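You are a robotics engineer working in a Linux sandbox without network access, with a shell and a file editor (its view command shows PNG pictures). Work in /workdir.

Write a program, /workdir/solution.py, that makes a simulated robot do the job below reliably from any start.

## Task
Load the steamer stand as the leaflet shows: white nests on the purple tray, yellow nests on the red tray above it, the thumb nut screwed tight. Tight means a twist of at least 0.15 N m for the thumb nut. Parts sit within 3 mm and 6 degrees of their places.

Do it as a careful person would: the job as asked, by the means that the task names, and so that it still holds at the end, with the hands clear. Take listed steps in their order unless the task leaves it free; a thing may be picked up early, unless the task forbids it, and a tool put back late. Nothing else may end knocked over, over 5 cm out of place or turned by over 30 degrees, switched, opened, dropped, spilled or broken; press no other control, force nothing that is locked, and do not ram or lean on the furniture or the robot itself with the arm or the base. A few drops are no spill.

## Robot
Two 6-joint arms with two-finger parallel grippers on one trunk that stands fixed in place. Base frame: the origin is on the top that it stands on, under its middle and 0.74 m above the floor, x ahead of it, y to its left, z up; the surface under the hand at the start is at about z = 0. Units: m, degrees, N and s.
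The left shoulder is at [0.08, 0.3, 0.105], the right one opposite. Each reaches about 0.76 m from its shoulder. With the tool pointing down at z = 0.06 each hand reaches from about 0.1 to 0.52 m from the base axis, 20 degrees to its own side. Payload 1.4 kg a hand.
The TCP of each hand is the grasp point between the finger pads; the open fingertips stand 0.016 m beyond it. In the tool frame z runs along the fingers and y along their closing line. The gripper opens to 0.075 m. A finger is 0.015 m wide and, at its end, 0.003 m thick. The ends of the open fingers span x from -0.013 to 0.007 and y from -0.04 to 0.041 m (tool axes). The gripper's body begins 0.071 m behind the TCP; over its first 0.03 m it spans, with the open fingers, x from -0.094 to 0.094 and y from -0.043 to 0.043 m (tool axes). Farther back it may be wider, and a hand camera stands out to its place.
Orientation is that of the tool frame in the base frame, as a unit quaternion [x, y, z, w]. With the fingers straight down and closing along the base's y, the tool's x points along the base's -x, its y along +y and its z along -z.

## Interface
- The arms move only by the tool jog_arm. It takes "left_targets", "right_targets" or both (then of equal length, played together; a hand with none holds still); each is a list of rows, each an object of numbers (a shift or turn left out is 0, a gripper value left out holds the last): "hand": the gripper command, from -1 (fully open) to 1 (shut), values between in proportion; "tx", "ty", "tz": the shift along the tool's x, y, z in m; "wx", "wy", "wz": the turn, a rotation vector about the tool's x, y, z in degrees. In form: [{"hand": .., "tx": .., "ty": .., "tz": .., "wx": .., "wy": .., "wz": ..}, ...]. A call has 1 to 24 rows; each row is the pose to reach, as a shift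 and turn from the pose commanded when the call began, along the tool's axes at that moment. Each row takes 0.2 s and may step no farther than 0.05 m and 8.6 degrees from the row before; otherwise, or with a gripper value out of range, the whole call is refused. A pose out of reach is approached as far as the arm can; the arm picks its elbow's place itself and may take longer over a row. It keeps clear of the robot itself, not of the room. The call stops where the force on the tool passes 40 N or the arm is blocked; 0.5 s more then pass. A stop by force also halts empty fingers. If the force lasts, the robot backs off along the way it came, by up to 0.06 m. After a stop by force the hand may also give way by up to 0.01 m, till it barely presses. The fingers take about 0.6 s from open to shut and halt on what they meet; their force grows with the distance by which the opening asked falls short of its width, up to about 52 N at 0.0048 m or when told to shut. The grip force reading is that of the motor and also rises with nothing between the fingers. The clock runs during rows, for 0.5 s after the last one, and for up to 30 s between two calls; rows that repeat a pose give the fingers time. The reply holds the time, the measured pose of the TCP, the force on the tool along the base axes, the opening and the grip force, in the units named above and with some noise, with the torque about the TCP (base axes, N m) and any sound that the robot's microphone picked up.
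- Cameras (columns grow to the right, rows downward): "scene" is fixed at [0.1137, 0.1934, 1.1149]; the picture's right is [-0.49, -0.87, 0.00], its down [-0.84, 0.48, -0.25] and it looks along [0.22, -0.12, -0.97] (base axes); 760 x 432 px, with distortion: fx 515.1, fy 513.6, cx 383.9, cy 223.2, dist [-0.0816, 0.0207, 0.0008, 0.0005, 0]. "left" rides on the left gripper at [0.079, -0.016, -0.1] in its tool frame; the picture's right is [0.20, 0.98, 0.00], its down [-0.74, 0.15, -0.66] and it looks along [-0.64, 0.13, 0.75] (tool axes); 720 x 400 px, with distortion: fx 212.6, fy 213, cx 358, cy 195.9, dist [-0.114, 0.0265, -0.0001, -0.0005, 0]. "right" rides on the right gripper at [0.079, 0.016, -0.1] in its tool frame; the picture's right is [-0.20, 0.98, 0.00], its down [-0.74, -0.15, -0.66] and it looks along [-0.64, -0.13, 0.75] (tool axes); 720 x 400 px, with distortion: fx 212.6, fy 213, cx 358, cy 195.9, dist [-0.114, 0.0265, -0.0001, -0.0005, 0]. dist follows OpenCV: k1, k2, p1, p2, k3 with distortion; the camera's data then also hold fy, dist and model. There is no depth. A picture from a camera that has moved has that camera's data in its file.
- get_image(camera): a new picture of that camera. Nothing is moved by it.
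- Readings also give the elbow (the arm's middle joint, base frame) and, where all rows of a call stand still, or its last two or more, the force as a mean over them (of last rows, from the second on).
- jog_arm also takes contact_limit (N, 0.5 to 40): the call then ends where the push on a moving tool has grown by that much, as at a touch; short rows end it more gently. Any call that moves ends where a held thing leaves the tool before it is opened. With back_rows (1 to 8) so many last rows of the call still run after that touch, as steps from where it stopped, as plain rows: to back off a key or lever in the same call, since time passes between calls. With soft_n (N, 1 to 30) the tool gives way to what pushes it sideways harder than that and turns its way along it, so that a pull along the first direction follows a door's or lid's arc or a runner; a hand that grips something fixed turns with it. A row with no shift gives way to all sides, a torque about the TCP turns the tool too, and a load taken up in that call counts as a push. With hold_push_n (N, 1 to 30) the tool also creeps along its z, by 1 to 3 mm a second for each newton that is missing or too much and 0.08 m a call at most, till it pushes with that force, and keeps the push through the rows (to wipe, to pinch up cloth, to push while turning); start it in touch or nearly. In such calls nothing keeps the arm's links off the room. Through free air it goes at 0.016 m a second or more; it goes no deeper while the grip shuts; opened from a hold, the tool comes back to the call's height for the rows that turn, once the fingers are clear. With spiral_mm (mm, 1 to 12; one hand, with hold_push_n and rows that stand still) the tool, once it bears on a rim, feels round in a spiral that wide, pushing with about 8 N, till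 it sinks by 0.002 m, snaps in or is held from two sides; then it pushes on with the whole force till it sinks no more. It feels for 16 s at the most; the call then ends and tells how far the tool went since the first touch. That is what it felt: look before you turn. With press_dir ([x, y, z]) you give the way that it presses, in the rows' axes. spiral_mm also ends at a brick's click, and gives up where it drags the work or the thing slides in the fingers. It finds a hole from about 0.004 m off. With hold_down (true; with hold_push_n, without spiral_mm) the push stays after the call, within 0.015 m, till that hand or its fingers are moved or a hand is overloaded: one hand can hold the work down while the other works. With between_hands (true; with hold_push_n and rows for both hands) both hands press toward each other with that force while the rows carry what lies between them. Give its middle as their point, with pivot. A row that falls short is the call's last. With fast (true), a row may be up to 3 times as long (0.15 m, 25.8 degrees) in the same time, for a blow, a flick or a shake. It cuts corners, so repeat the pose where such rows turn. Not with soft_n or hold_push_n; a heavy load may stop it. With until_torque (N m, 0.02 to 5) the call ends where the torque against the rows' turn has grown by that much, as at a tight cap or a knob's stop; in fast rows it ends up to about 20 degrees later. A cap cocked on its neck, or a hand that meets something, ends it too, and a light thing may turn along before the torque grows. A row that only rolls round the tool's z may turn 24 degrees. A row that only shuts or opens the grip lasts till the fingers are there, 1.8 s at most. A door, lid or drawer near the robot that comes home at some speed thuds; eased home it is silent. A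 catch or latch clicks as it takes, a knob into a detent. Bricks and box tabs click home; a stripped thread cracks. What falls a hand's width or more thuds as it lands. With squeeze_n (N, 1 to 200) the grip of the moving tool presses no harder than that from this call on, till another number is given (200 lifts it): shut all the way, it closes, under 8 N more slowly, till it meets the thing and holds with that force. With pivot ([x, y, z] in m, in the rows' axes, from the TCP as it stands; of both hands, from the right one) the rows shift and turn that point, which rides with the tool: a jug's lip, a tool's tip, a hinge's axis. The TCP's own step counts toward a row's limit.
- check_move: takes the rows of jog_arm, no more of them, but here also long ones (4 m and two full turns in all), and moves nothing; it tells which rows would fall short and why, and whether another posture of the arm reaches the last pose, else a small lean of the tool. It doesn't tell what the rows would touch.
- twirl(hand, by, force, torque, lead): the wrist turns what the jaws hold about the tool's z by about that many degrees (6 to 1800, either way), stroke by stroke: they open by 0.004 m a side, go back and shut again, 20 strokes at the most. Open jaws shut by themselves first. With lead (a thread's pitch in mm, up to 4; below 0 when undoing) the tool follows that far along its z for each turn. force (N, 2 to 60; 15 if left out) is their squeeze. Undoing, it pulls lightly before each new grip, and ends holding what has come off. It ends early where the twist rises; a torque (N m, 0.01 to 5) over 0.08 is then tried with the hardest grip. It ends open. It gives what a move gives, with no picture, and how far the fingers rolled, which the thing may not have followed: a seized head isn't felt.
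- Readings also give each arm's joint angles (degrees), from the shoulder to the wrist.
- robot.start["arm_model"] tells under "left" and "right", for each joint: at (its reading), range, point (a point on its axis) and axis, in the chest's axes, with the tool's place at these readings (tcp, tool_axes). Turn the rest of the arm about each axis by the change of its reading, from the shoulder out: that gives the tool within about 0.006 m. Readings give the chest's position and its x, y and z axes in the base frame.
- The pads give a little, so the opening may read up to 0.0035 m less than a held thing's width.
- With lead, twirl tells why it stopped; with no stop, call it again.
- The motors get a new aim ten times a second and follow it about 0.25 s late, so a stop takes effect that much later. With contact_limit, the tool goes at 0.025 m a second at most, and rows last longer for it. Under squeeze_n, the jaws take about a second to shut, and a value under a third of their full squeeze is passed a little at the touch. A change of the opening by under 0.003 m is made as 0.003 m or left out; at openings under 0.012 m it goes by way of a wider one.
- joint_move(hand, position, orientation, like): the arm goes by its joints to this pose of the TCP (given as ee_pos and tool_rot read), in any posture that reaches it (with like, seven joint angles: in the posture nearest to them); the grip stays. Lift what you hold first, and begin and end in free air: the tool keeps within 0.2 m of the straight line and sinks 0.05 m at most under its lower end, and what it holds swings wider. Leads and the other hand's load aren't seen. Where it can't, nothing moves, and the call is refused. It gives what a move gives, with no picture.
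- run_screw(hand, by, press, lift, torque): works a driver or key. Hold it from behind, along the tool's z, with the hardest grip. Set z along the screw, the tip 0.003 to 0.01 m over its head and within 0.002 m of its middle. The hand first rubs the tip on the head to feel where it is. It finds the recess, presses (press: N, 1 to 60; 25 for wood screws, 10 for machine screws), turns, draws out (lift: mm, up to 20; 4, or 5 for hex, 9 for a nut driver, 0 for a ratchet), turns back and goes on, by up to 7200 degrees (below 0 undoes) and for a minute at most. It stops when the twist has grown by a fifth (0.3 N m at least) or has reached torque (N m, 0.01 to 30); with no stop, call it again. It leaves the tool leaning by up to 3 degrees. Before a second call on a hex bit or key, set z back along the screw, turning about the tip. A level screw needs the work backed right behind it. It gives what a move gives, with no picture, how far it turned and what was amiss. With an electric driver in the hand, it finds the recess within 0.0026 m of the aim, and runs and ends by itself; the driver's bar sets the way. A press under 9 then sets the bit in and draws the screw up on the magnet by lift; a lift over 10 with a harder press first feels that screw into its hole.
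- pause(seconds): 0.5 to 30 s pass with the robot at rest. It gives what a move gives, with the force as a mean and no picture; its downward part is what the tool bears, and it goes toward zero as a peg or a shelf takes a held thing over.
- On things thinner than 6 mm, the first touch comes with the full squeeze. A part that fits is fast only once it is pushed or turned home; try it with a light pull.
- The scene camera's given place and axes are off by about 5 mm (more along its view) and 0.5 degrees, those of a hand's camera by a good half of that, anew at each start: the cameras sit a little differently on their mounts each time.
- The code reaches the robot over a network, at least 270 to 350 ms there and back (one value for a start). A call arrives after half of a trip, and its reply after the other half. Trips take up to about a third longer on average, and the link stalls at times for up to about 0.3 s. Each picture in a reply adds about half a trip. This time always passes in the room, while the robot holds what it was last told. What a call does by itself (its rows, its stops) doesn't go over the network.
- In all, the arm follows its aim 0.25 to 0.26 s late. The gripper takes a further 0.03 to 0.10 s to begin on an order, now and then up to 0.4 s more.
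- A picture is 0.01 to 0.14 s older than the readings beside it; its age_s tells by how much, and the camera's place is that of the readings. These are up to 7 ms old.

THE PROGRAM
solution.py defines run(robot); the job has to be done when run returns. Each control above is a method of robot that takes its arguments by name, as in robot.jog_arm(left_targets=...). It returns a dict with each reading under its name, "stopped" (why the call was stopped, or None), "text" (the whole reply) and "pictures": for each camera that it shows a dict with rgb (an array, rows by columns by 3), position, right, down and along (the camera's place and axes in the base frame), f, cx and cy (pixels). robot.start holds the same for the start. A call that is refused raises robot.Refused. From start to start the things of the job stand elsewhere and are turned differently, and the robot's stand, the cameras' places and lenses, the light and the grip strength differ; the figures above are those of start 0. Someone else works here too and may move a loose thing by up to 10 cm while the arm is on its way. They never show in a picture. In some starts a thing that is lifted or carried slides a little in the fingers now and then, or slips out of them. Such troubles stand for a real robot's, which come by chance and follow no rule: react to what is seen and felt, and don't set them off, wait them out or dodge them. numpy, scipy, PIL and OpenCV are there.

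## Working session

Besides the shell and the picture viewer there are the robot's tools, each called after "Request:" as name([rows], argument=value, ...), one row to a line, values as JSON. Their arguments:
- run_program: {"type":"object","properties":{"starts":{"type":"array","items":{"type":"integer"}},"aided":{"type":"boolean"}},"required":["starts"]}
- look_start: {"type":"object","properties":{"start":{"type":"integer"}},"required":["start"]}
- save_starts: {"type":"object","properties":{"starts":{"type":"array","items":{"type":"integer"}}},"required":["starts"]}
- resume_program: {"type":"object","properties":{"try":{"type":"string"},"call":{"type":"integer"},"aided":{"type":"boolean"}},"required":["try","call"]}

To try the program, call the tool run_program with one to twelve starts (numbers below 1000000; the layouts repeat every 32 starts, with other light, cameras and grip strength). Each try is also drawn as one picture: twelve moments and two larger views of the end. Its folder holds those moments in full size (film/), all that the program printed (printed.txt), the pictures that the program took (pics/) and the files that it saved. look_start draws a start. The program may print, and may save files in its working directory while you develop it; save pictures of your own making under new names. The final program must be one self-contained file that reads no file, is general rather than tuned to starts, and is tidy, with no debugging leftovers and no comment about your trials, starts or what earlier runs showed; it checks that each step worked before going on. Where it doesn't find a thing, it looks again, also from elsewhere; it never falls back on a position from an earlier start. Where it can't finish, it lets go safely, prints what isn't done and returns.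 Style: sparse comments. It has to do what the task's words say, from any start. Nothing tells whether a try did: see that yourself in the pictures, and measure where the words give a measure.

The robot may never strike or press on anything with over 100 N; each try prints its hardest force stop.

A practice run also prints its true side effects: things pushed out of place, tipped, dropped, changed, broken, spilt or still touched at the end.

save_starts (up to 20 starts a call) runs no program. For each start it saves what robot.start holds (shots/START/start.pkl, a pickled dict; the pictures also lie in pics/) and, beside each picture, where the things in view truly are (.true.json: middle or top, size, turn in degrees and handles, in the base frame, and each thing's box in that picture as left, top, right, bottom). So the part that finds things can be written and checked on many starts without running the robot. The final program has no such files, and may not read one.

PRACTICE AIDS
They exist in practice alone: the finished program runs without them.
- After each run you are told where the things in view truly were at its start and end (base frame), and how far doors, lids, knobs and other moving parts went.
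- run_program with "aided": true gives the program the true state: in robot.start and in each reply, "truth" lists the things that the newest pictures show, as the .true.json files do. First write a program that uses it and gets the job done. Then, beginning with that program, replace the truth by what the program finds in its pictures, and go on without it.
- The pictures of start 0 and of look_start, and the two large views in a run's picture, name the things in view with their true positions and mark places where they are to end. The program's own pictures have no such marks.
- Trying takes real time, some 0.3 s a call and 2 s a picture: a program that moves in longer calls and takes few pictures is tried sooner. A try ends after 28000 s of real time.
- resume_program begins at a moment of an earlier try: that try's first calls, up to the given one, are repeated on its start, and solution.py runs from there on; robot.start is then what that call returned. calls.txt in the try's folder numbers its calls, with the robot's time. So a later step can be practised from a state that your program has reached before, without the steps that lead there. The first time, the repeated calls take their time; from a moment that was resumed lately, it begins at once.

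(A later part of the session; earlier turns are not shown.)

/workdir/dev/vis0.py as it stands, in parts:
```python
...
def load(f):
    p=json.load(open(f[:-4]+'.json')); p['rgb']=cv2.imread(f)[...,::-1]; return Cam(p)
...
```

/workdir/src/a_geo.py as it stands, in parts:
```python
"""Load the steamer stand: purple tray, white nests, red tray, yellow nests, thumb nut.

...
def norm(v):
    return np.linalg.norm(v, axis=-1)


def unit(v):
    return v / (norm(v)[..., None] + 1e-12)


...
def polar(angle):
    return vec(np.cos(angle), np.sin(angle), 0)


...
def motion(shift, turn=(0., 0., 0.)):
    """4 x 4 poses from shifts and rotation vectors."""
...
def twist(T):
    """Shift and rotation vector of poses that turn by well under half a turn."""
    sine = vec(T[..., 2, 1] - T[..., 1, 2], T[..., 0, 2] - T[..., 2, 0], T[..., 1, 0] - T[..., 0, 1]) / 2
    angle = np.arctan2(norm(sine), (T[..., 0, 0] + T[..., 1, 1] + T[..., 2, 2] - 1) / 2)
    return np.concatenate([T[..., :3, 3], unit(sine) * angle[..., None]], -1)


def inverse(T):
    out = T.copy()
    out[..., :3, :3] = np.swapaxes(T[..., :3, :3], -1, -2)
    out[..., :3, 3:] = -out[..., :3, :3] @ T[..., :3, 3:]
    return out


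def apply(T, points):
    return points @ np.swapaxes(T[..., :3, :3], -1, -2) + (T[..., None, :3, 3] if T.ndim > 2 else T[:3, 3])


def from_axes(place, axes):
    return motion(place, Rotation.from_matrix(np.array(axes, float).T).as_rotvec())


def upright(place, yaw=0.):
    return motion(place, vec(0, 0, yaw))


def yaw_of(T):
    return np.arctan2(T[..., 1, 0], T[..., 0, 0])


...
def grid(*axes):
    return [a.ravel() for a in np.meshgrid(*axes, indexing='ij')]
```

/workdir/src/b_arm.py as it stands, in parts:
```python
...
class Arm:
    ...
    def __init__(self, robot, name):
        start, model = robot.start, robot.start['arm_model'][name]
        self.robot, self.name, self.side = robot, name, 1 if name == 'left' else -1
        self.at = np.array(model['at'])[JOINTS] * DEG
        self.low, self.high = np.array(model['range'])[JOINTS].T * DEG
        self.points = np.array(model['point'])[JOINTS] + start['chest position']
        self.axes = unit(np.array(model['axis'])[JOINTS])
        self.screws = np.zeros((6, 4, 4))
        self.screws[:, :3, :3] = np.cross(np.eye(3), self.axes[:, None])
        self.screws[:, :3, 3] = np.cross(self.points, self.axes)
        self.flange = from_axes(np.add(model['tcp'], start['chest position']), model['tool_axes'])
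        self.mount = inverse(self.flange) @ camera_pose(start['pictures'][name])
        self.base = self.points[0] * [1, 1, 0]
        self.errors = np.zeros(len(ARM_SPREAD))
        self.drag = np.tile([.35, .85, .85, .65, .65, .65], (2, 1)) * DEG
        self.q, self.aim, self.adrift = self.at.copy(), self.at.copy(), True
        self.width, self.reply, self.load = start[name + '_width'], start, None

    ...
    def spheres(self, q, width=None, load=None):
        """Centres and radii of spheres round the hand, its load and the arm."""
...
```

```bash
cd /workdir/src; cat > c_see.py <<'E'


# ---------------------------------------------------------------- pictures

WOOD = np.array([150., 128., 95.])
# Colour mixes in which each kind of part is brighter than what lies round it.
MIXES = {'tray': (1, -1, 0), 'yellow': (0, 1, -1.4), 'white': (-.9, .5, .7), 'stand': (-.9, 0, 1.42)}


def camera_pose(picture):
    return from_axes(picture['position'], [picture['right'], picture['down'], picture['along']])


def sample(image, pixels, how=cv2.INTER_LINEAR):
    flat = pixels.reshape(len(pixels), -1, 2).astype(np.float32)
    values = cv2.remap(image, flat[..., 0], flat[..., 1], how, borderMode=cv2.BORDER_REPLICATE)
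    return values.reshape(pixels.shape[:-1] + image.shape[2:])


def blur(image, sigma):
    return cv2.GaussianBlur(image, (0, 0), sigma)


def wall(eye, middle, radius, low, high, outward, count, foot=None):
    """Where a round wall is seen to meet what lies outside (1) or inside (-1) it.

    Gives points, their tangents and the way toward that side.
    """
    out = polar(np.arange(count) * 2 * np.pi / count)
    top = middle + radius * out + high * UP
    bottom = middle + (foot or radius) * out + low * UP
    seen = ((eye - top) * out).sum(1) * outward > -((foot or radius) - radius) * (eye - top)[:, 2] / (high - low)
    return np.where(seen[:, None], bottom, top), np.cross(UP, out), out * outward


def joined(*edges):
    return [np.vstack(part) for part in zip(*edges)]


def hidden(points, eye, cylinders):
    """Which points lie behind any of the upright cylinders (x, y, radius, bottom, top)."""
    if not len(cylinders):
        return np.zeros(len(points), bool)
    x, y, radius, bottom, top = np.asarray(cylinders, float).T[..., None]
    ray = eye - points
    ends = np.sort([(level - points[:, 2]) / (ray[:, 2] + 1e-9) for level in (bottom, top)], 0).clip(0, 1)
    offset = vec(x, y) - points[:, :2]
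    along = np.clip((offset * ray[:, :2]).sum(-1) / (norm(ray[:, :2]) ** 2 + 1e-12), *ends)
    return ((norm(offset - along[..., None] * ray[:, :2]) < radius) & (ends[1] > ends[0])).any(0)


def pockets(tray):
    return apply(tray, POCKET_AT * polar(np.arange(4) * np.pi / 2))


def tray_edges(eye):
    rings = [wall(eye, middle, radius, FLOOR_Z, RING_Z, side, 40)
             for middle in pockets(np.eye(4)) for radius, side in ((RING_IN, -1), (RING_OUT, 1))]
    return joined(*rings)


def nest_edges(eye):
    points, along, out = wall(eye, 0, NEST_R, 0, NEST_H, 1, 72)
    return points, along, -out


class Fit:
    """A part's pose in a camera's frame, with the equations (lhs @ twist = rhs) that its edges give."""

    def __init__(self, pose, lhs, rhs, found, sought):
        self.pose, self.lhs, self.rhs, self.found, self.sought = pose, lhs, rhs, found, sought

    def good(self, share=.5, least=25):
        return self.found >= max(least, share * self.sought)


class View:
    """A picture, with the best present guess at its camera's pose."""

    def __init__(self, name, picture, q, pose):
        self.name, self.q, self.pose = name, q, pose
        self.rgb = picture['rgb'].astype(np.float32)
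        self.focal = np.array([picture['f'], picture.get('fy', picture['f'])])
        self.middle = np.array([picture['cx'], picture['cy']])
        self.bend = np.array(picture.get('dist', np.zeros(5)), float)
        self.size = np.array(self.rgb.shape[1::-1])
        self.clear = np.ones(self.rgb.shape[:2], np.uint8)

    def project(self, points):
        """Pixels of points given in the camera's frame."""
        flat = points[..., :2] / np.maximum(points[..., 2:], 1e-3)
        x, y = flat[..., 0], flat[..., 1]
        rr = np.minimum(x * x + y * y, 1.6 * norm(self.size / 2 / self.focal) ** 2)
        k1, k2, p1, p2, k3 = self.bend
        skew = vec(2 * p1 * x * y + p2 * (rr + 2 * x * x), p1 * (rr + 2 * y * y) + 2 * p2 * x * y).clip(-.05, .05)
        return ((flat * (1 + rr * (k1 + rr * (k2 + rr * k3)))[..., None] + skew) * self.focal + self.middle).clip(-9999, 9999)

    def pixels(self, points):
        return self.project((points - self.pose[:3, 3]) @ self.pose[:3, :3])

    def shows(self, pixels, border=2):
        inside = ((pixels > border) & (pixels < self.size - 1 - border)).all(-1)
        column, row = np.moveaxis(np.clip(np.round(pixels), 0, self.size - 1).astype(int), -1, 0)
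        return inside & (self.clear[row, column] > 0)

    def cover(self, centres, radii):
        """Mark the part of the picture that these spheres take up."""
        local = apply(inverse(self.pose), centres)
        for point, radius in zip(local, radii):
            if point[2] > radius + .01:
                across = unit(np.cross(point, [1., 0, 0]))
                round_it = polar(np.arange(12) * np.pi / 6)[:, :2] @ np.array([across, np.cross(unit(point), across)])
                cv2.fillConvexPoly(self.clear, self.project(point + radius * round_it).round().astype(np.int32), 0)

    def plan(self, x, y, z):
        """The picture laid on the level plane at z (rows along x), and where it is valid."""
        pixels = self.pixels(vec(x[:, None], y, z))
        return sample(self.rgb, pixels), self.shows(pixels)

    def wood_gains(self):
        rgb, valid = self.plan(np.arange(.1, .55, .005), np.arange(-.55, .55, .005), 0)
        return WOOD / np.median(rgb[valid], 0)

    def mix(self, kind):
        return self.rgb @ np.array(MIXES[kind], np.float32)

    def fit(self, image, edges, guess, spread, spans, covers=(), contrast=3.):
        """Move a part's outline from `guess` onto the rising edges of `image`."""
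        first = pose = inverse(self.pose) @ guess
        for span in spans:
            points, along, inward = edges(inverse(pose)[:3, 3])
            pixels = self.project(apply(pose, points))
            tangent = unit(self.project(apply(pose, points + 1e-4 * along)) - pixels)
            normal = tangent[:, ::-1] * [1, -1]
            normal *= np.sign(((self.project(apply(pose, points + 1e-4 * inward)) - pixels) * normal).sum(1))[:, None]
            sought = self.shows(pixels + 2 * normal) & self.shows(pixels - 2 * normal)
            sought &= ~hidden(apply(self.pose @ pose, points), self.pose[:3, 3], covers)
            offsets = np.arange(-span - 2, span + 2.01, .25)
            strip = pixels[:, None, None] + offsets[:, None, None] * normal[:, None, None]
            profile = sample(image, strip + np.array([-.8, 0, .8])[:, None] * tangent[:, None, None], cv2.INTER_CUBIC)
            slope = np.gradient(cv2.GaussianBlur(profile.mean(-1), (13, 1), 2.2), .25, axis=1)
            peak = 8 + (slope * np.exp(-.25 * (offsets / span) ** 2))[:, 8:-8].argmax(1)
            height = slope[np.arange(len(peak)), peak]
            weight = (slope - .6 * height[:, None]).clip(0) * (np.abs(offsets - offsets[peak, None]) < 2)
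            shift = weight @ offsets / (weight.sum(1) + 1e-9)
            use = sought & (height > contrast) & (np.abs(shift) < span)
            moved = self.project(apply(pose @ motion(1e-5 * np.eye(6)[:, :3], 1e-5 * np.eye(6)[:, 3:]), points))
            J, shift = (((moved - pixels) * normal).sum(-1).T / 1e-5)[use], shift[use]
            pull, step = twist(inverse(pose) @ first) / np.square(spread), np.zeros(6)
            for softness in (span, span / 2, span / 4, span / 5, span / 5):
                trust = 1 / (1 + ((shift - J @ step) / softness) ** 2) ** 2 / .4 ** 2
                lhs, rhs = J.T * trust @ J, J.T * trust @ shift
                step = np.linalg.solve(lhs + np.diag(1 / np.square(spread)), rhs + pull)
            pose = pose @ motion(step[:3], step[3:])
        return Fit(pose, lhs, rhs - lhs @ step, int((np.abs(shift - J @ step) < .7).sum()), int(sought.sum()))


def disc(radius, step, hole=-1.):
    reach = np.arange(-int(radius / step) - 1, int(radius / step) + 2) * step
    distance = np.hypot(reach[:, None], reach)
    return (np.clip((radius - distance) / step + .5, 0, 1) * np.clip((distance - hole) / step + .5, 0, 1)).astype(np.float32)


def mean_under(kernel, image, valid):
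    """Mean of the valid pixels under the kernel, and the share of them that is valid."""
    valid = valid.astype(np.float32)
    share = cv2.filter2D(valid, -1, kernel / kernel.sum(), borderType=cv2.BORDER_CONSTANT)
    total = cv2.filter2D(image.astype(np.float32) * valid, -1, kernel / kernel.sum(), borderType=cv2.BORDER_CONSTANT)
    return total / np.maximum(share, 1e-3), share


def tray_colour(rgb, kind):
    red, green, blue = np.moveaxis(rgb, -1, 0)
    return (red > 1.6 * green + 8) & (blue > green - 8) & ((blue - green > .3 * (red - green)) == (kind == 'purple'))


def spot_tray(view, kind, near, reach, z):
    """Rough pose of a tray within `reach` of a place, or None."""
    step = .002 if reach < .3 else .004
    x, y = near[:2, None] + np.arange(-reach - .11, reach + .11, step)
    rgb, valid = view.plan(x, y, z + FLOOR_Z + .002)
    liner = tray_colour(rgb, kind)
    inside, share = mean_under(disc(.09, step), liner, valid)
    outside, _ = mean_under(disc(.12, step, .1), liner, valid)
    score = (inside - outside) * np.sqrt(share.clip(0)) * (share > .35)
    i, j = np.unravel_index(score.argmax(), score.shape)
    if score[i, j] < .2:
        return None
    dx, dy, yaw = grid(np.arange(-.016, .017, .002), np.arange(-.016, .017, .002), np.arange(0, 90, 3) * DEG)
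    poses = upright(vec(x[i] + dx, y[j] + dy, z), yaw)
    ring = (pockets(np.eye(4))[:, None] + .0314 * polar(np.arange(16) * np.pi / 8)).reshape(-1, 3)
    pale = rgb[..., 1] / (rgb[..., 0] + 10)
    ridge = (blur(pale, .002 / step) - blur(pale, .007 / step)) * valid
    cells = (apply(poses, ring)[..., 1::-1] - [y[0], x[0]]) / step
    return poses[sample(ridge, cells).mean(1).argmax()]
E
cat > d_map.py <<'E'


# ---------------------------------------------------------------- calibration

class Mark:
    """A part during one spell in which it does not move."""

    def __init__(self, pose, height):
        self.pose = self.first = upright(np.r_[pose[:2, 3], height], yaw_of(pose))
        self.sightings = 0


class Survey:
    """Least squares over the errors of both arms and the scene camera and the poses of all marks."""

    MARK_SPREAD = np.array([.05, .05, .0003, .1 * DEG, .1 * DEG, .5])

    def __init__(self, arms, scene):
        self.arms, self.scene, self.scene_errors = arms, scene, np.zeros(6)
        size = len(ARM_SPREAD)
        self.slots = {'left': slice(0, size), 'right': slice(size, 2 * size), 'scene': slice(2 * size, 2 * size + 6)}
        self.spread = np.r_[ARM_SPREAD, ARM_SPREAD, SCENE_SPREAD]
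        self.known, self.hints = np.diag(self.spread ** -2.), np.zeros(len(self.spread))
        self.covariance = np.diag(self.spread ** 2)
        self.marks, self.sightings = [], []

    def errors(self, name):
        return self.scene_errors if name == 'scene' else self.arms[name].errors

    def eye(self, name, q, errors=None):
        errors = self.errors(name) if errors is None else errors
        if name == 'scene':
            return self.scene @ motion(errors[..., :3], errors[..., 3:])
        return self.arms[name].eye(q, errors)

    def sensitivity(self, name, q, pose):
        """A world pose in the camera's frame, and how that changes with the camera's errors."""
        errors = self.errors(name)
        varied = errors + 1e-5 * np.eye(len(errors) + 1, len(errors), -1)
        seen = inverse(self.eye(name, q[..., None, :], varied)) @ pose[..., None, :, :]
        return seen[..., 0, :, :], np.swapaxes(twist(inverse(seen[..., :1, :, :]) @ seen[..., 1:, :, :]), -1, -2) / 1e-5

    def doubt(self, name, q, pose):
        """Spread (m) of where the camera will see a thing at this pose."""
        J = self.sensitivity(name, q, pose)[1][..., :3, :]
        return np.sqrt((J @ self.covariance[self.slots[name], self.slots[name]] * J).sum((-1, -2)))

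    def add(self, view, mark, fit, deep=.0003):
        """Take in a measurement; `deep` is how far it may be biased along the line of sight."""
        sight = unit(inverse(fit.pose)[:3, 3])
        noise = np.diag(np.r_[[.0002 ** 2] * 3, [(.08 * DEG) ** 2] * 3])
        noise[:3, :3] += deep ** 2 * np.outer(sight, sight)
        keep = np.linalg.inv(np.eye(6) + fit.lhs @ noise)
        self.sightings.append((view.name, view.q, mark, fit.pose, keep @ fit.lhs, keep @ fit.rhs))
        mark.sightings += 1
        if mark not in self.marks:
            self.marks.append(mark)
        self.solve()
        view.pose = self.eye(view.name, view.q)

    def solve(self):
        count = len(self.spread)
        for turn in range(4):
            errors = np.concatenate([self.errors(name) for name in self.slots])
            lhs = np.zeros((count + 6 * len(self.marks),) * 2)
            lhs[:count, :count] = self.known
            lhs[count:, count:] = np.diag(np.tile(self.MARK_SPREAD ** -2., len(self.marks)))
            pulls = [twist(inverse(mark.pose) @ mark.first) * self.MARK_SPREAD ** -2. for mark in self.marks]
            rhs = np.concatenate([self.hints - self.known @ errors] + pulls)
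            for name, slot in self.slots.items():
                mine = [s for s in self.sightings if s[0] == name]
                if not mine:
                    continue
                seen, slopes = self.sensitivity(name, np.array([s[1] for s in mine]), np.array([s[2].pose for s in mine]))
                for sighting, pose, slope in zip(mine, seen, slopes):
                    _, _, mark, measured, weight, pull = sighting
                    miss = twist(inverse(measured) @ pose)
                    fresh = turn < 2 and sighting is self.sightings[-1]
                    trust = 1 if fresh else 1 / (1 + max(0, miss @ weight @ miss - 2 * miss @ pull) / 25)
                    columns = np.r_[slot, count + 6 * self.marks.index(mark) + np.arange(6)]
                    J = np.c_[slope, np.eye(6)]
                    lhs[np.ix_(columns, columns)] += trust * J.T @ weight @ J
                    rhs[columns] += trust * J.T @ (pull - weight @ miss)
            step = np.linalg.solve(lhs, rhs)
            for name, slot in self.slots.items():
                self.errors(name)[:] += step[slot]
            for mark, change in zip(self.marks, step[count:].reshape(-1, 6)):
                mark.pose = mark.pose @ motion(change[:3], change[3:])
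        self.covariance = np.linalg.inv(lhs)[:count, :count]
E
cat > ../dev/lib.py <<'E'
import glob,pickle,json,sys,time
for f in sorted(glob.glob('/workdir/src/[a-y]_*.py')): exec(compile(open(f).read(),f,'exec'))
np.set_printoptions(suppress=True,linewidth=200,precision=2)
class Fake:
    def __init__(s,start): s.start=start
def overlay(view,curves,box=None,k=3,pad=12,flip=None):
    im=cv2.resize(view.rgb[...,::-1].clip(0,255).astype(np.uint8),None,fx=k,fy=k,interpolation=cv2.INTER_CUBIC)
    U=[view.pixels(P) for P in curves]
    for uv in U:
        for u in uv: cv2.circle(im,tuple(np.round((u+.5)*k-.5).astype(int).tolist()),1,(0,255,0),-1)
    if box is None: U=np.vstack(U); box=np.r_[U.min(0)-pad,U.max(0)+pad]
    b=(np.clip(box,0,2000)*k).astype(int); im=im[b[1]:b[3],b[0]:b[2]]
    return cv2.rotate(im,cv2.ROTATE_180) if view.name!='scene' and im.size else im
def sheet(ims,out='/workdir/dev/m1.png',cols=4,size=(400,300)):
    M=np.zeros((-(-len(ims)//cols)*size[1],cols*size[0],3),np.uint8)
    for n,im in enumerate(ims):
        if not im.size: continue
        s=min(size[0]/im.shape[1],size[1]/im.shape[0]); im=cv2.resize(im,(max(1,int(im.shape[1]*s)),max(1,int(im.shape[0]*s))),interpolation=cv2.INTER_AREA if s<1 else cv2.INTER_CUBIC)
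        M[n//cols*size[1]:,n%cols*size[0]:][:im.shape[0],:im.shape[1]]=im
    cv2.imwrite(out,M)
def edgepts(view,edges,T): return apply(T,edges(apply(inverse(T),view.pose[:3,3]))[0])
E
cd ../dev; cat > u1.py <<'E'
from lib import *
for s in (3,15,27,30):
    L=pickle.load(open(f'../runs/008_start{s}/log.pkl','rb')); rb=Fake(L[0][2])
    arms={n:Arm(rb,n) for n in ('left','right')}; S=Survey(arms,camera_pose(rb.start['pictures']['scene'])); gains={}; marks={}; ims=[]
    for n,k,r,qc in L[1:]:
        if n!='get_image': last=r; continue
        name=k['camera']; pic=r['pictures'][name]; t0=time.time()
        q=np.zeros(6) if name=='scene' else arms[name].solve(camera_pose(pic)@inverse(arms[name].mount),np.array(last[name+'_joint angles'])[JOINTS]*DEG,False,-DEG)[0]
        v=View(name,pic,q,S.eye(name,q))
        if name!='scene': v.cover(*arms[name].spheres(q,last[name+'_width']))
        v.rgb*=gains.setdefault(name,v.wood_gains())
        for kind in ('purple','red'):
            tr=[t for t in r['truth'] if t['name'].startswith(kind+' l')]
            if name!='scene' and norm(marks[kind].pose[:3,3]-v.pose[:3,3])>.4: continue
            g=spot_tray(v,kind,np.array([.3,0.]),.7,0) if name=='scene' else spot_tray(v,kind,marks[kind].pose[:3,3],.12,0)
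            if g is None: continue
            if kind in marks: g=g@upright([0,0,0],np.pi/2*np.round((yaw_of(marks[kind].pose)-yaw_of(g))/(np.pi/2)))
            f=v.fit(v.mix('tray'),tray_edges,g,[.02]*3+[.1]*3,(5,4,3,2,2) if name!='scene' else (3,2,2),[(*g[:2,3],HUB_R+.002,0,TRAY_H)])
            T=v.pose@f.pose; d=S.doubt(name,q,T)
            if not f.good(.6,100): print(name,kind,'bad',f.found,f.sought); continue
            if kind not in marks or norm((T-marks[kind].pose)[:2,3])>.004+3*d: marks[kind]=Mark(T,0); print('new')
            e=twist(inverse(marks[kind].pose)@T)
            S.add(v,marks[kind],f,.0003 if name!='scene' else .01)
            print(name,kind,f.found,f.sought,'doubt %.1f'%(d*1000),'innov',e[:3]*1000,e[3:]/DEG,'vs truth',(marks[kind].pose[:2,3]-tr[0]['centre'][:2])*1000 if tr else '','%.2f'%(time.time()-t0))
    for a in arms.values(): print(a.errors[:6]/DEG,a.errors[6:10],a.errors[10:13]*1000,a.errors[13:16]/DEG,a.errors[16:19]*1000,a.errors[19:]/DEG)
    if len(sys.argv)>1: break
E
python u1.py 1
```

```text
new
scene purple 269 309 doubt 23.5 innov [  0.    -0.   -19.21] [ 0.02  0.2  -0.  ] vs truth [11.9  -0.15] 0.17
new
scene red 248 317 doubt 16.8 innov [ 0.    0.   13.13] [-3.69  3.05  0.1 ] vs truth [16.84  5.67] 0.27
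left purple 266 307 doubt 34.7 innov [-18.09   9.49   0.48] [-0.87  2.15  0.52] vs truth [11.48  8.3 ] 0.10
left purple 261 296 doubt 11.4 innov [ 2.81 -0.21 -0.37] [0.1  0.23 0.23] vs truth [ 7.62 10.68] 0.10
left purple 243 279 doubt 10.1 innov [-0.02 -3.52  1.34] [-0.1  -0.33 -0.1 ] vs truth [6.82 6.96] 0.09
left red 263 292 doubt 11.8 innov [-3.35  0.68  9.26] [-0.71  1.11 -0.24] vs truth [7.33 4.22] 0.12
left red 274 295 doubt 8.5 innov [1.07 0.26 0.42] [0.01 0.21 0.24] vs truth [7.28 4.58] 0.10
left red 235 274 doubt 8.5 innov [-3.17  0.22  1.38] [-0.51  0.01 -0.31] vs truth [6.04 5.47] 0.11
left red 265 287 doubt 8.6 innov [-1.04 -1.17  0.96] [-0.19 -0.17 -0.07] vs truth [5.79 5.24] 0.11
left red 242 272 doubt 8.5 innov [1.13 1.46 0.75] [-0.14  0.15  0.14] vs truth [5.45 5.39] 0.11
left red 255 286 doubt 8.5 innov [ 2.35  0.96 -0.08] [0.17 0.12 0.04] vs truth [6.13 5.52] 0.16
left red 247 284 doubt 8.5 innov [-1.38 -0.23  0.4 ] [ 0.11 -0.15 -0.13] vs truth [5.88 5.45] 0.14
left red 244 268 doubt 8.5 innov [1.57 0.21 0.76] [-0.08  0.09  0.2 ] vs truth [6.08 4.46] 0.12
left red 257 296 doubt 8.5 innov [-0.24 -0.32  0.27] [-0.08  0.17 -0.06] vs truth [6.  4.5] 0.11
right red 204 255 doubt 35.8 innov [-7.86 -5.03 -7.15] [-0.41  2.53  1.25] vs truth [7.52 3.71] 0.11
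right red 225 292 doubt 8.1 innov [-4.48 -1.76 -0.01] [-0.03  0.87 -0.1 ] vs truth [6.87 3.8 ] 0.11
right red 242 300 doubt 7.3 innov [-0.12  0.09 -0.04] [ 0.16 -0.03 -0.15] vs truth [6.9  3.79] 0.10
right red 223 256 doubt 7.2 innov [-1.16  1.21  0.11] [-0.16  0.31 -0.28] vs truth [8.2  4.45] 0.10
right red 243 284 doubt 6.6 innov [-1.11  0.94  0.06] [-0.25 -0.18  0.28] vs truth [8.22 3.9 ] 0.12
right red 237 303 doubt 6.6 innov [0.08 0.02 0.56] [-0.01  0.06  0.23] vs truth [8.53 4.04] 0.10
right red 256 300 doubt 6.7 innov [ 0.27 -1.57 -0.01] [-0.35 -0.01 -0.16] vs truth [7.83 4.57] 0.10
right red 245 296 doubt 6.5 innov [ 0.31 -0.08  0.25] [-0.15  0.07 -0.25] vs truth [7.89 4.47] 0.11
right red 253 288 doubt 6.5 innov [-1.9  -0.8   0.24] [-0.07  0.08  0.16] vs truth [7.15 4.62] 0.10
right red 256 297 doubt 6.5 innov [ 0.32  0.5  -0.43] [ 0.19 -0.02  0.21] vs truth [6.63 4.71] 0.09
right red 274 311 doubt 6.5 innov [-1.3   0.35 -0.51] [0.15 0.43 0.24] vs truth [6.62 4.65] 0.10
right red 249 284 doubt 6.5 innov [ 0.72 -0.5   0.05] [ 0.14 -0.05 -0.3 ] vs truth [6.94 4.73] 0.11
[ 0.45  0.3   0.55 -0.8   2.66  0.34] [0.   0.01 0.11 0.1 ] [6.9  1.44 0.58] [-0.04 -1.17 -0.05] [ 5.77 -1.    0.75] [0.13 0.18 0.16]
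[ 0.88 -0.44 -0.67 -1.91  1.    1.74] [0.   0.   0.09 0.03] [-1.31 -0.22 -1.96] [-0.72 -0.41  0.09] [ 1.99 -2.43 -4.36] [-0.13 -0.17 -0.04]
```

```bash
cd /workdir/dev; cat > u2.py <<'E'
from lib import *
# calibrated views with truth (gauge fixed by truth) -> views.pkl
out=[]
for s in (3,15,27,30):
    L=pickle.load(open(f'../runs/008_start{s}/log.pkl','rb')); rb=Fake(L[0][2])
    arms={n:Arm(rb,n) for n in ('left','right')}; S=Survey(arms,camera_pose(rb.start['pictures']['scene'])); gains={}; marks={}; V=[]; pairs=[]
    for n,k,r,qc in L[1:]:
        if n!='get_image': last=r; continue
        name=k['camera']; pic=r['pictures'][name]
        q=np.zeros(6) if name=='scene' else arms[name].solve(camera_pose(pic)@inverse(arms[name].mount),np.array(last[name+'_joint angles'])[JOINTS]*DEG,False,-DEG)[0]
        v=View(name,pic,q,S.eye(name,q))
        if name!='scene': v.cover(*arms[name].spheres(q,last[name+'_width']))
        v.rgb*=gains.setdefault(name,v.wood_gains()); V.append((v,r['truth'],last.get(name+'_width')))
        for kind in ('purple','red'):
            tr=[t for t in r['truth'] if t['name'].startswith(kind+' l')]
            if name!='scene' and norm(marks[kind].pose[:3,3]-v.pose[:3,3])>.4: continue
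            g=spot_tray(v,kind,np.array([.3,0.]),.7,0) if name=='scene' else spot_tray(v,kind,marks[kind].pose[:3,3],.12,0)
            if g is None or not tr: continue
            g=g@upright([0,0,0],np.pi/2*np.round((tr[0]['yaw']*DEG-yaw_of(g))/(np.pi/2)))
            f=v.fit(v.mix('tray'),tray_edges,g,[.02]*3+[.1]*3,(5,4,3,2,2) if name!='scene' else (3,2,2),[(*g[:2,3],HUB_R+.002,0,TRAY_H)])
            if not f.good(.6,100): continue
            key=(kind,tuple(tr[0]['centre']))
            if key not in marks: marks[key]=marks[kind]=Mark(upright(tr[0]['centre'],tr[0]['yaw']*DEG),0); S.MARK_SPREAD=np.array([.0005,.0005,.0003,.1*DEG,.1*DEG,.5*DEG])
            S.add(v,marks[key],f,.0003 if name!='scene' else .01)
    for v,t,w in V: v.pose=S.eye(v.name,v.q); out.append((s,v.__dict__,t,w))
    for a in arms.values(): print(a.errors[:6]/DEG,a.errors[6:10],a.errors[10:13]*1000,a.errors[13:16]/DEG,a.errors[16:19]*1000,a.errors[19:]/DEG)
    print(gains,S.scene_errors*1000)
pickle.dump(out,open('views.pkl','wb'))
E
python u2.py; cat >> lib.py <<'E'
def loadviews(f='/workdir/dev/views.pkl'):
    for s,d,t,w in pickle.load(open(f,'rb')):
        v=View.__new__(View); v.__dict__=d; yield s,v,t,w
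E
cat > u3.py <<'E'
from lib import *
C={}
for s,v,T,w in loadviews():
    if v.name=='scene': continue
    for t in T:
        k=t['name'].split()[0]; c=np.array(t['centre'])*[1,1,0]
        if k in('white','yellow','thumb') and v.shows(v.pixels(c),30): C.setdefault(k,[]).append((norm(c-v.pose[:3,3]),s,v,c))
ims=[]
for k,L in C.items():
    L.sort(key=lambda a:a[0]); seen={}
    for d,s,v,c in L:
        if seen.get(s,0)>=1+(s==3): continue
        seen[s]=seen.get(s,0)+1; r,h=(NUT_R,NUT_H) if k=='thumb' else (NEST_R,NEST_H)
        a=polar(np.arange(16)*np.pi/8)*r
        ims.append(overlay(v,[c+a,c+a+h*UP],k=6,pad=6))
    while len(ims)%5: ims.append(np.zeros((0,0,3)))
sheet(ims,cols=5,size=(360,330))
E
python u3.py
```

```text
[ 0.61  0.2   0.63 -0.74  2.68  0.31] [0.   0.01 0.1  0.11] [ 1.56 -3.46  0.2 ] [-0.06 -1.17 -0.06] [ 5.99 -0.94  0.34] [0.11 0.17 0.14]
[ 0.71 -0.52 -0.58 -1.91  1.    1.76] [0.   0.   0.09 0.04] [-8.54 -4.2  -2.18] [-0.71 -0.44  0.07] [ 1.95 -2.48 -4.56] [-0.13 -0.16 -0.03]
{'scene': array([0.9 , 0.94, 0.98]), 'left': array([0.8 , 0.79, 0.79]), 'right': array([1.04, 1.03, 1.04])} [-1.33  4.15 -5.04  1.33 -6.09 -0.29]
[-0.07 -0.29  0.48 -2.98 -0.6  -0.78] [0.01 0.01 0.12 0.  ] [-7.77  0.62  1.16] [-0.29 -0.25  0.01] [ 0.04  0.77 -0.99] [-0.41 -0.   -0.01]
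[ 0.04  0.19  0.58 -1.01 -2.34  2.32] [0.01 0.   0.19 0.01] [ 3.95 -7.84 -1.84] [-0.26 -1.11  0.  ] [ 0.44  0.52 -0.93] [-0.25 -0.05 -0.01]
{'scene': array([0.9 , 0.92, 0.96]), 'left': array([0.8 , 0.8 , 0.82]), 'right': array([0.91, 0.91, 0.93])} [ 4.03  7.27  7.84 -7.57  0.19 -5.63]
[-0.12 -0.52  0.67 -2.99 -0.06 -5.01] [ 0.01 -0.    0.05  0.03] [-8.95 -3.98 -1.44] [ 0.36 -0.78  0.01] [-1.69  2.1   1.21] [-0.34  0.23  0.25]
[ 0.1   0.24  0.88 -2.81 -0.32  0.99] [0.01 0.   0.01 0.28] [-6.19 -2.25 -1.46] [-0.13 -1.14  0.01] [ 0.44 -1.09 -2.94] [-0.5   0.    0.06]
{'scene': array([0.88, 0.91, 0.91]), 'left': array([0.99, 1.01, 0.98]), 'right': array([1.12, 1.15, 1.16])} [ -2.07   2.65   0.09   7.43 -10.84  -0.84]Traceback (most recent call last):
  File "/workdir/dev/u2.py", line 16, in <module>
    if name!='scene' and norm(marks[kind].pose[:3,3]-v.pose[:3,3])>.4: continue
                              ~~~~~^^^^^^
KeyError: 'red'
Traceback (most recent call last):
  File "/workdir/dev/u3.py", line 3, in <module>
    for s,v,T,w in loadviews():
                   ~~~~~~~~~^^
  File "/workdir/dev/lib.py", line 23, in loadviews
    for s,d,t,w in pickle.load(open(f,'rb')):
                               ~~~~^^^^^^^^
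FileNotFoundError: [Errno 2] No such file or directory: '/workdir/dev/views.pkl'
```

View /workdir/dev/m1.png

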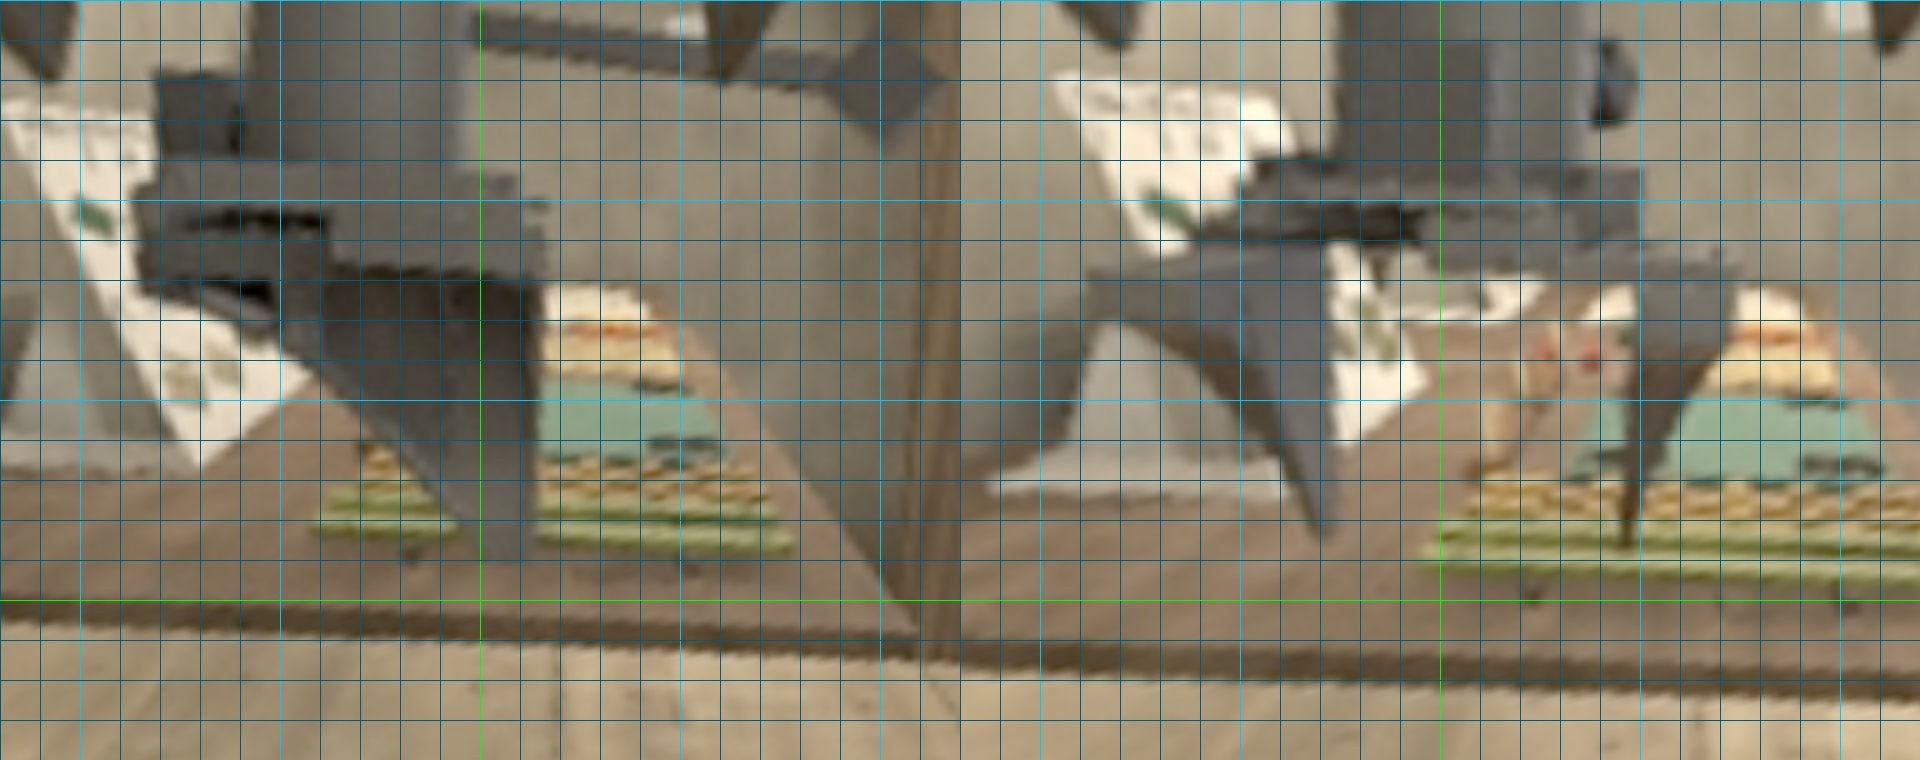

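```bash
cd /workdir/dev; python - <<'E'
s=open('u2.py').read()
s=s.replace("if name!='scene' and norm(marks[kind].pose[:3,3]-v.pose[:3,3])>.4: continue","if not tr or name!='scene' and norm(tr[0]['centre']-v.pose[:3,3])>.4: continue")
s=s.replace("spot_tray(v,kind,marks[kind].pose[:3,3],.12,0)","spot_tray(v,kind,np.array(tr[0]['centre']),.12,0)")
open('u2.py','w').write(s)
E
python u2.py | tail -3 && python u3.py
```

```text
[ 0.6   0.63 -0.67 -2.92  2.69 -2.11] [ 0.01 -0.    0.16  0.09] [-12.3   -5.27   0.41] [-0.11 -0.59 -0.06] [0.89 3.21 2.18] [-0.13  0.15  0.08]
[0.32 0.   1.2  1.22 1.17 0.08] [ 0.01 -0.    0.15  0.05] [12.99  1.97 -0.75] [ 0.01 -0.74  0.03] [-3.01  0.43  0.99] [-0.42  0.05  0.02]
{'scene': array([0.94, 0.94, 0.94]), 'left': array([0.83, 0.84, 0.78]), 'right': array([1.08, 1.09, 1.08])} [-1.49  5.22 -4.72 -1.86  5.98 11.66]
```

View /workdir/dev/m1.png

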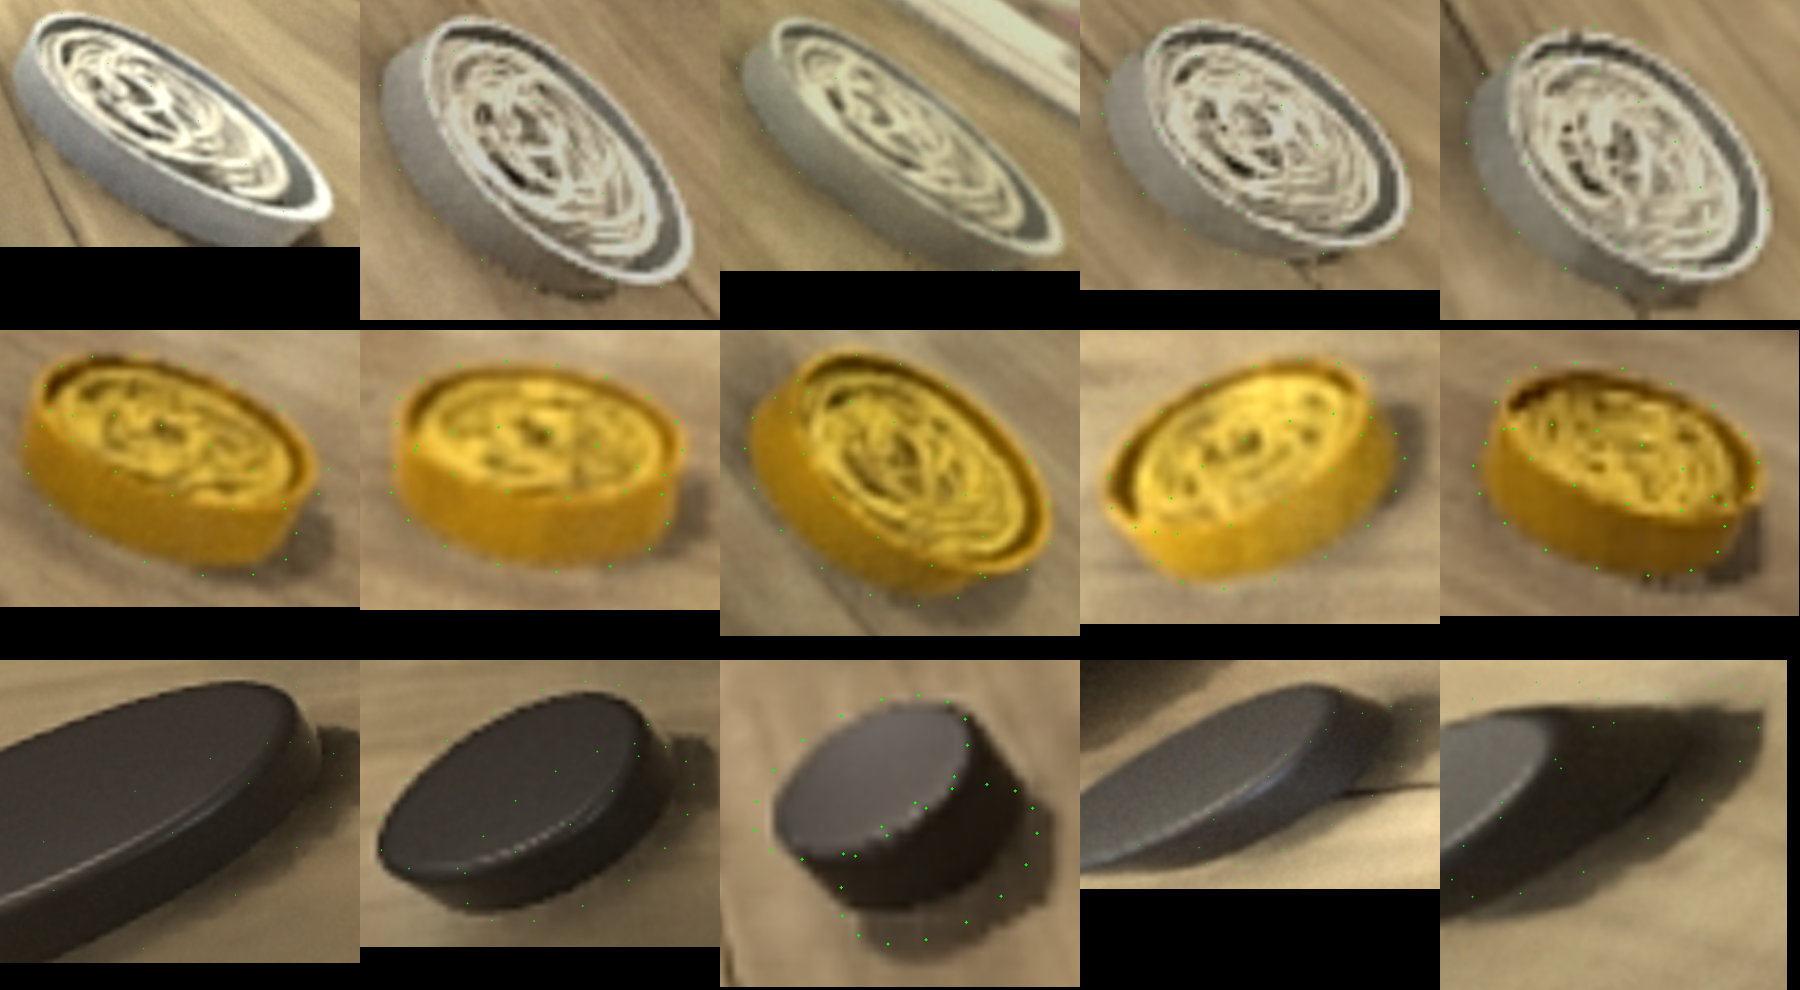

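```bash
cd /workdir/dev; cat > u4.py <<'E'
from lib import *
from scipy.optimize import least_squares
def edgefind(v,img,P,A,N,span,contrast):
    px=v.pixels(P); tg=unit(v.pixels(P+1e-4*A)-px); n=tg[:,::-1]*[1,-1]; n*=np.sign(((v.pixels(P+1e-4*N)-px)*n).sum(1))[:,None]
    o=np.arange(-span-2,span+2.01,.25); st=px[:,None,None]+o[:,None,None]*n[:,None,None]
    pr=sample(img,st+np.array([-.8,0,.8])[:,None]*tg[:,None,None],cv2.INTER_CUBIC)
    sl=np.gradient(cv2.GaussianBlur(pr.mean(-1),(13,1),2.2),.25,axis=1); pk=8+sl[:,8:-8].argmax(1); h=sl[np.arange(len(pk)),pk]
    w=(sl-.6*h[:,None]).clip(0)*(np.abs(o-o[pk,None])<2); sh=w@o/(w.sum(1)+1e-9)
    return px+sh[:,None]*n,n,(h>contrast)&(np.abs(sh)<span)&v.shows(px+2*n)&v.shows(px-2*n)
V=list(loadviews())
for kind,x0,mix in (('white',[.028,.028,0,.018],MIXES['white']),('yellow',[.028,.028,0,.018],MIXES['yellow']),('thumb',[.0165,.0165,.009,.0235],(-1,0,1.)),('steamer stand',[.08,.08,.026,.032],MIXES['stand'])):
  for S0 in (3,15,27,30):
    obs=[(v,np.array(t['centre'])*[1,1,0]) for s,v,T,w in V if v.name!='scene' and s==S0 for t in T if t['name'].startswith(kind)]
    obs=[(v,c) for v,c in obs if norm(c-v.pose[:3,3])<.33 and v.shows(v.pixels(c),20)]
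    if len(obs)<2: continue
    keys=sorted({tuple(c) for v,c in obs}); x=np.r_[x0,np.zeros(2*len(keys))]; x00=x.copy()
    def shape(v,c,x):
        j=4+2*keys.index(tuple(c)); return wall(v.pose[:3,3],c+[x[j],x[j+1],0],x[0],x[2],x[3],1,72,x[1])
    for span in (4,3,2):
        E=[]
        for v,c in obs:
            P,A,N=shape(v,c,x); E.append(edgefind(v,v.rgb@np.float32(mix),P,A,-N,span,3))
        f=lambda x:np.concatenate([(((v.pixels(shape(v,c,x)[0])-e)*n).sum(1))[ok] for (v,c),(e,n,ok) in zip(obs,E)]+[(x-x00)/np.r_[.003,.003,.0001 if x0[2]==0 else .005,.003,[.0002]*(len(x)-4)]])
        r=least_squares(f,x,loss='soft_l1',f_scale=.5,x_scale=.001); x=r.x
    print(kind,S0,len(obs),'rtop,rbot,zlo,zhi',x[:4]*1000,'shifts',x[4:]*1000,'med res %.2f'%np.median(np.abs(r.fun)),'frac %.2f'%np.mean([e[2].mean() for e in E]))
E
python u4.py
```

```text
white 15 11 rtop,rbot,zlo,zhi [28.19 27.18  0.08 17.61] shifts [0.86 0.62] med res 0.41 frac 0.88
white 27 10 rtop,rbot,zlo,zhi [27.79 27.35  0.7  18.07] shifts [-0.25  0.79 -0.98  1.5 ] med res 0.34 frac 0.85
white 30 4 rtop,rbot,zlo,zhi [28.01 26.98  0.04 18.  ] shifts [-0.01 -0.22  0.18  1.05] med res 0.33 frac 0.95
yellow 3 3 rtop,rbot,zlo,zhi [27.61 26.2   0.06 17.04] shifts [0.04 0.74] med res 0.35 frac 1.00
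thumb 3 6 rtop,rbot,zlo,zhi [16.81 16.73  5.88 21.15] shifts [-0.4   0.93] med res 0.49 frac 0.79
thumb 15 4 rtop,rbot,zlo,zhi [16.64 16.97  7.07 22.53] shifts [ 2.08 -0.01] med res 0.52 frac 0.73
steamer stand 3 6 rtop,rbot,zlo,zhi [79.45 79.94 30.69 31.87] shifts [-0.19  1.59] med res 0.39 frac 0.62
steamer stand 30 2 rtop,rbot,zlo,zhi [78.33 79.81 30.03 32.36] shifts [-0.02  0.01] med res 0.66 frac 0.48
```

```bash
cd /workdir/dev; cat > u5.py <<'E'
from lib import *
ims=[]; n={}
for s,v,T,w in loadviews():
    if v.name=='scene': continue
    for t in T:
        c=np.array(t['centre'])*[1,1,0]
        if t['name']=='steamer stand' and v.shows(v.pixels(c+[0,0,.08]),30) and n.get(s,0)<2 and norm(c-v.pose[:3,3])<.4:
            n[s]=n.get(s,0)+1
            a=polar(np.arange(16)*np.pi/8)*DISC_R; cur=[c+a+DISC_Z*UP,np.array([c+STUD_Z*UP])]
            ims.append(overlay(v,cur,k=3)); rgb=v.rgb
            v.rgb=np.dstack([(rgb[...,2]/(rgb[...,0]+5)-.5)*500]*3); ims.append(overlay(v,cur,k=3)); v.rgb=rgb
sheet(ims,cols=4,size=(450,330))
E
python u5.py
```

```text
(no output)
```

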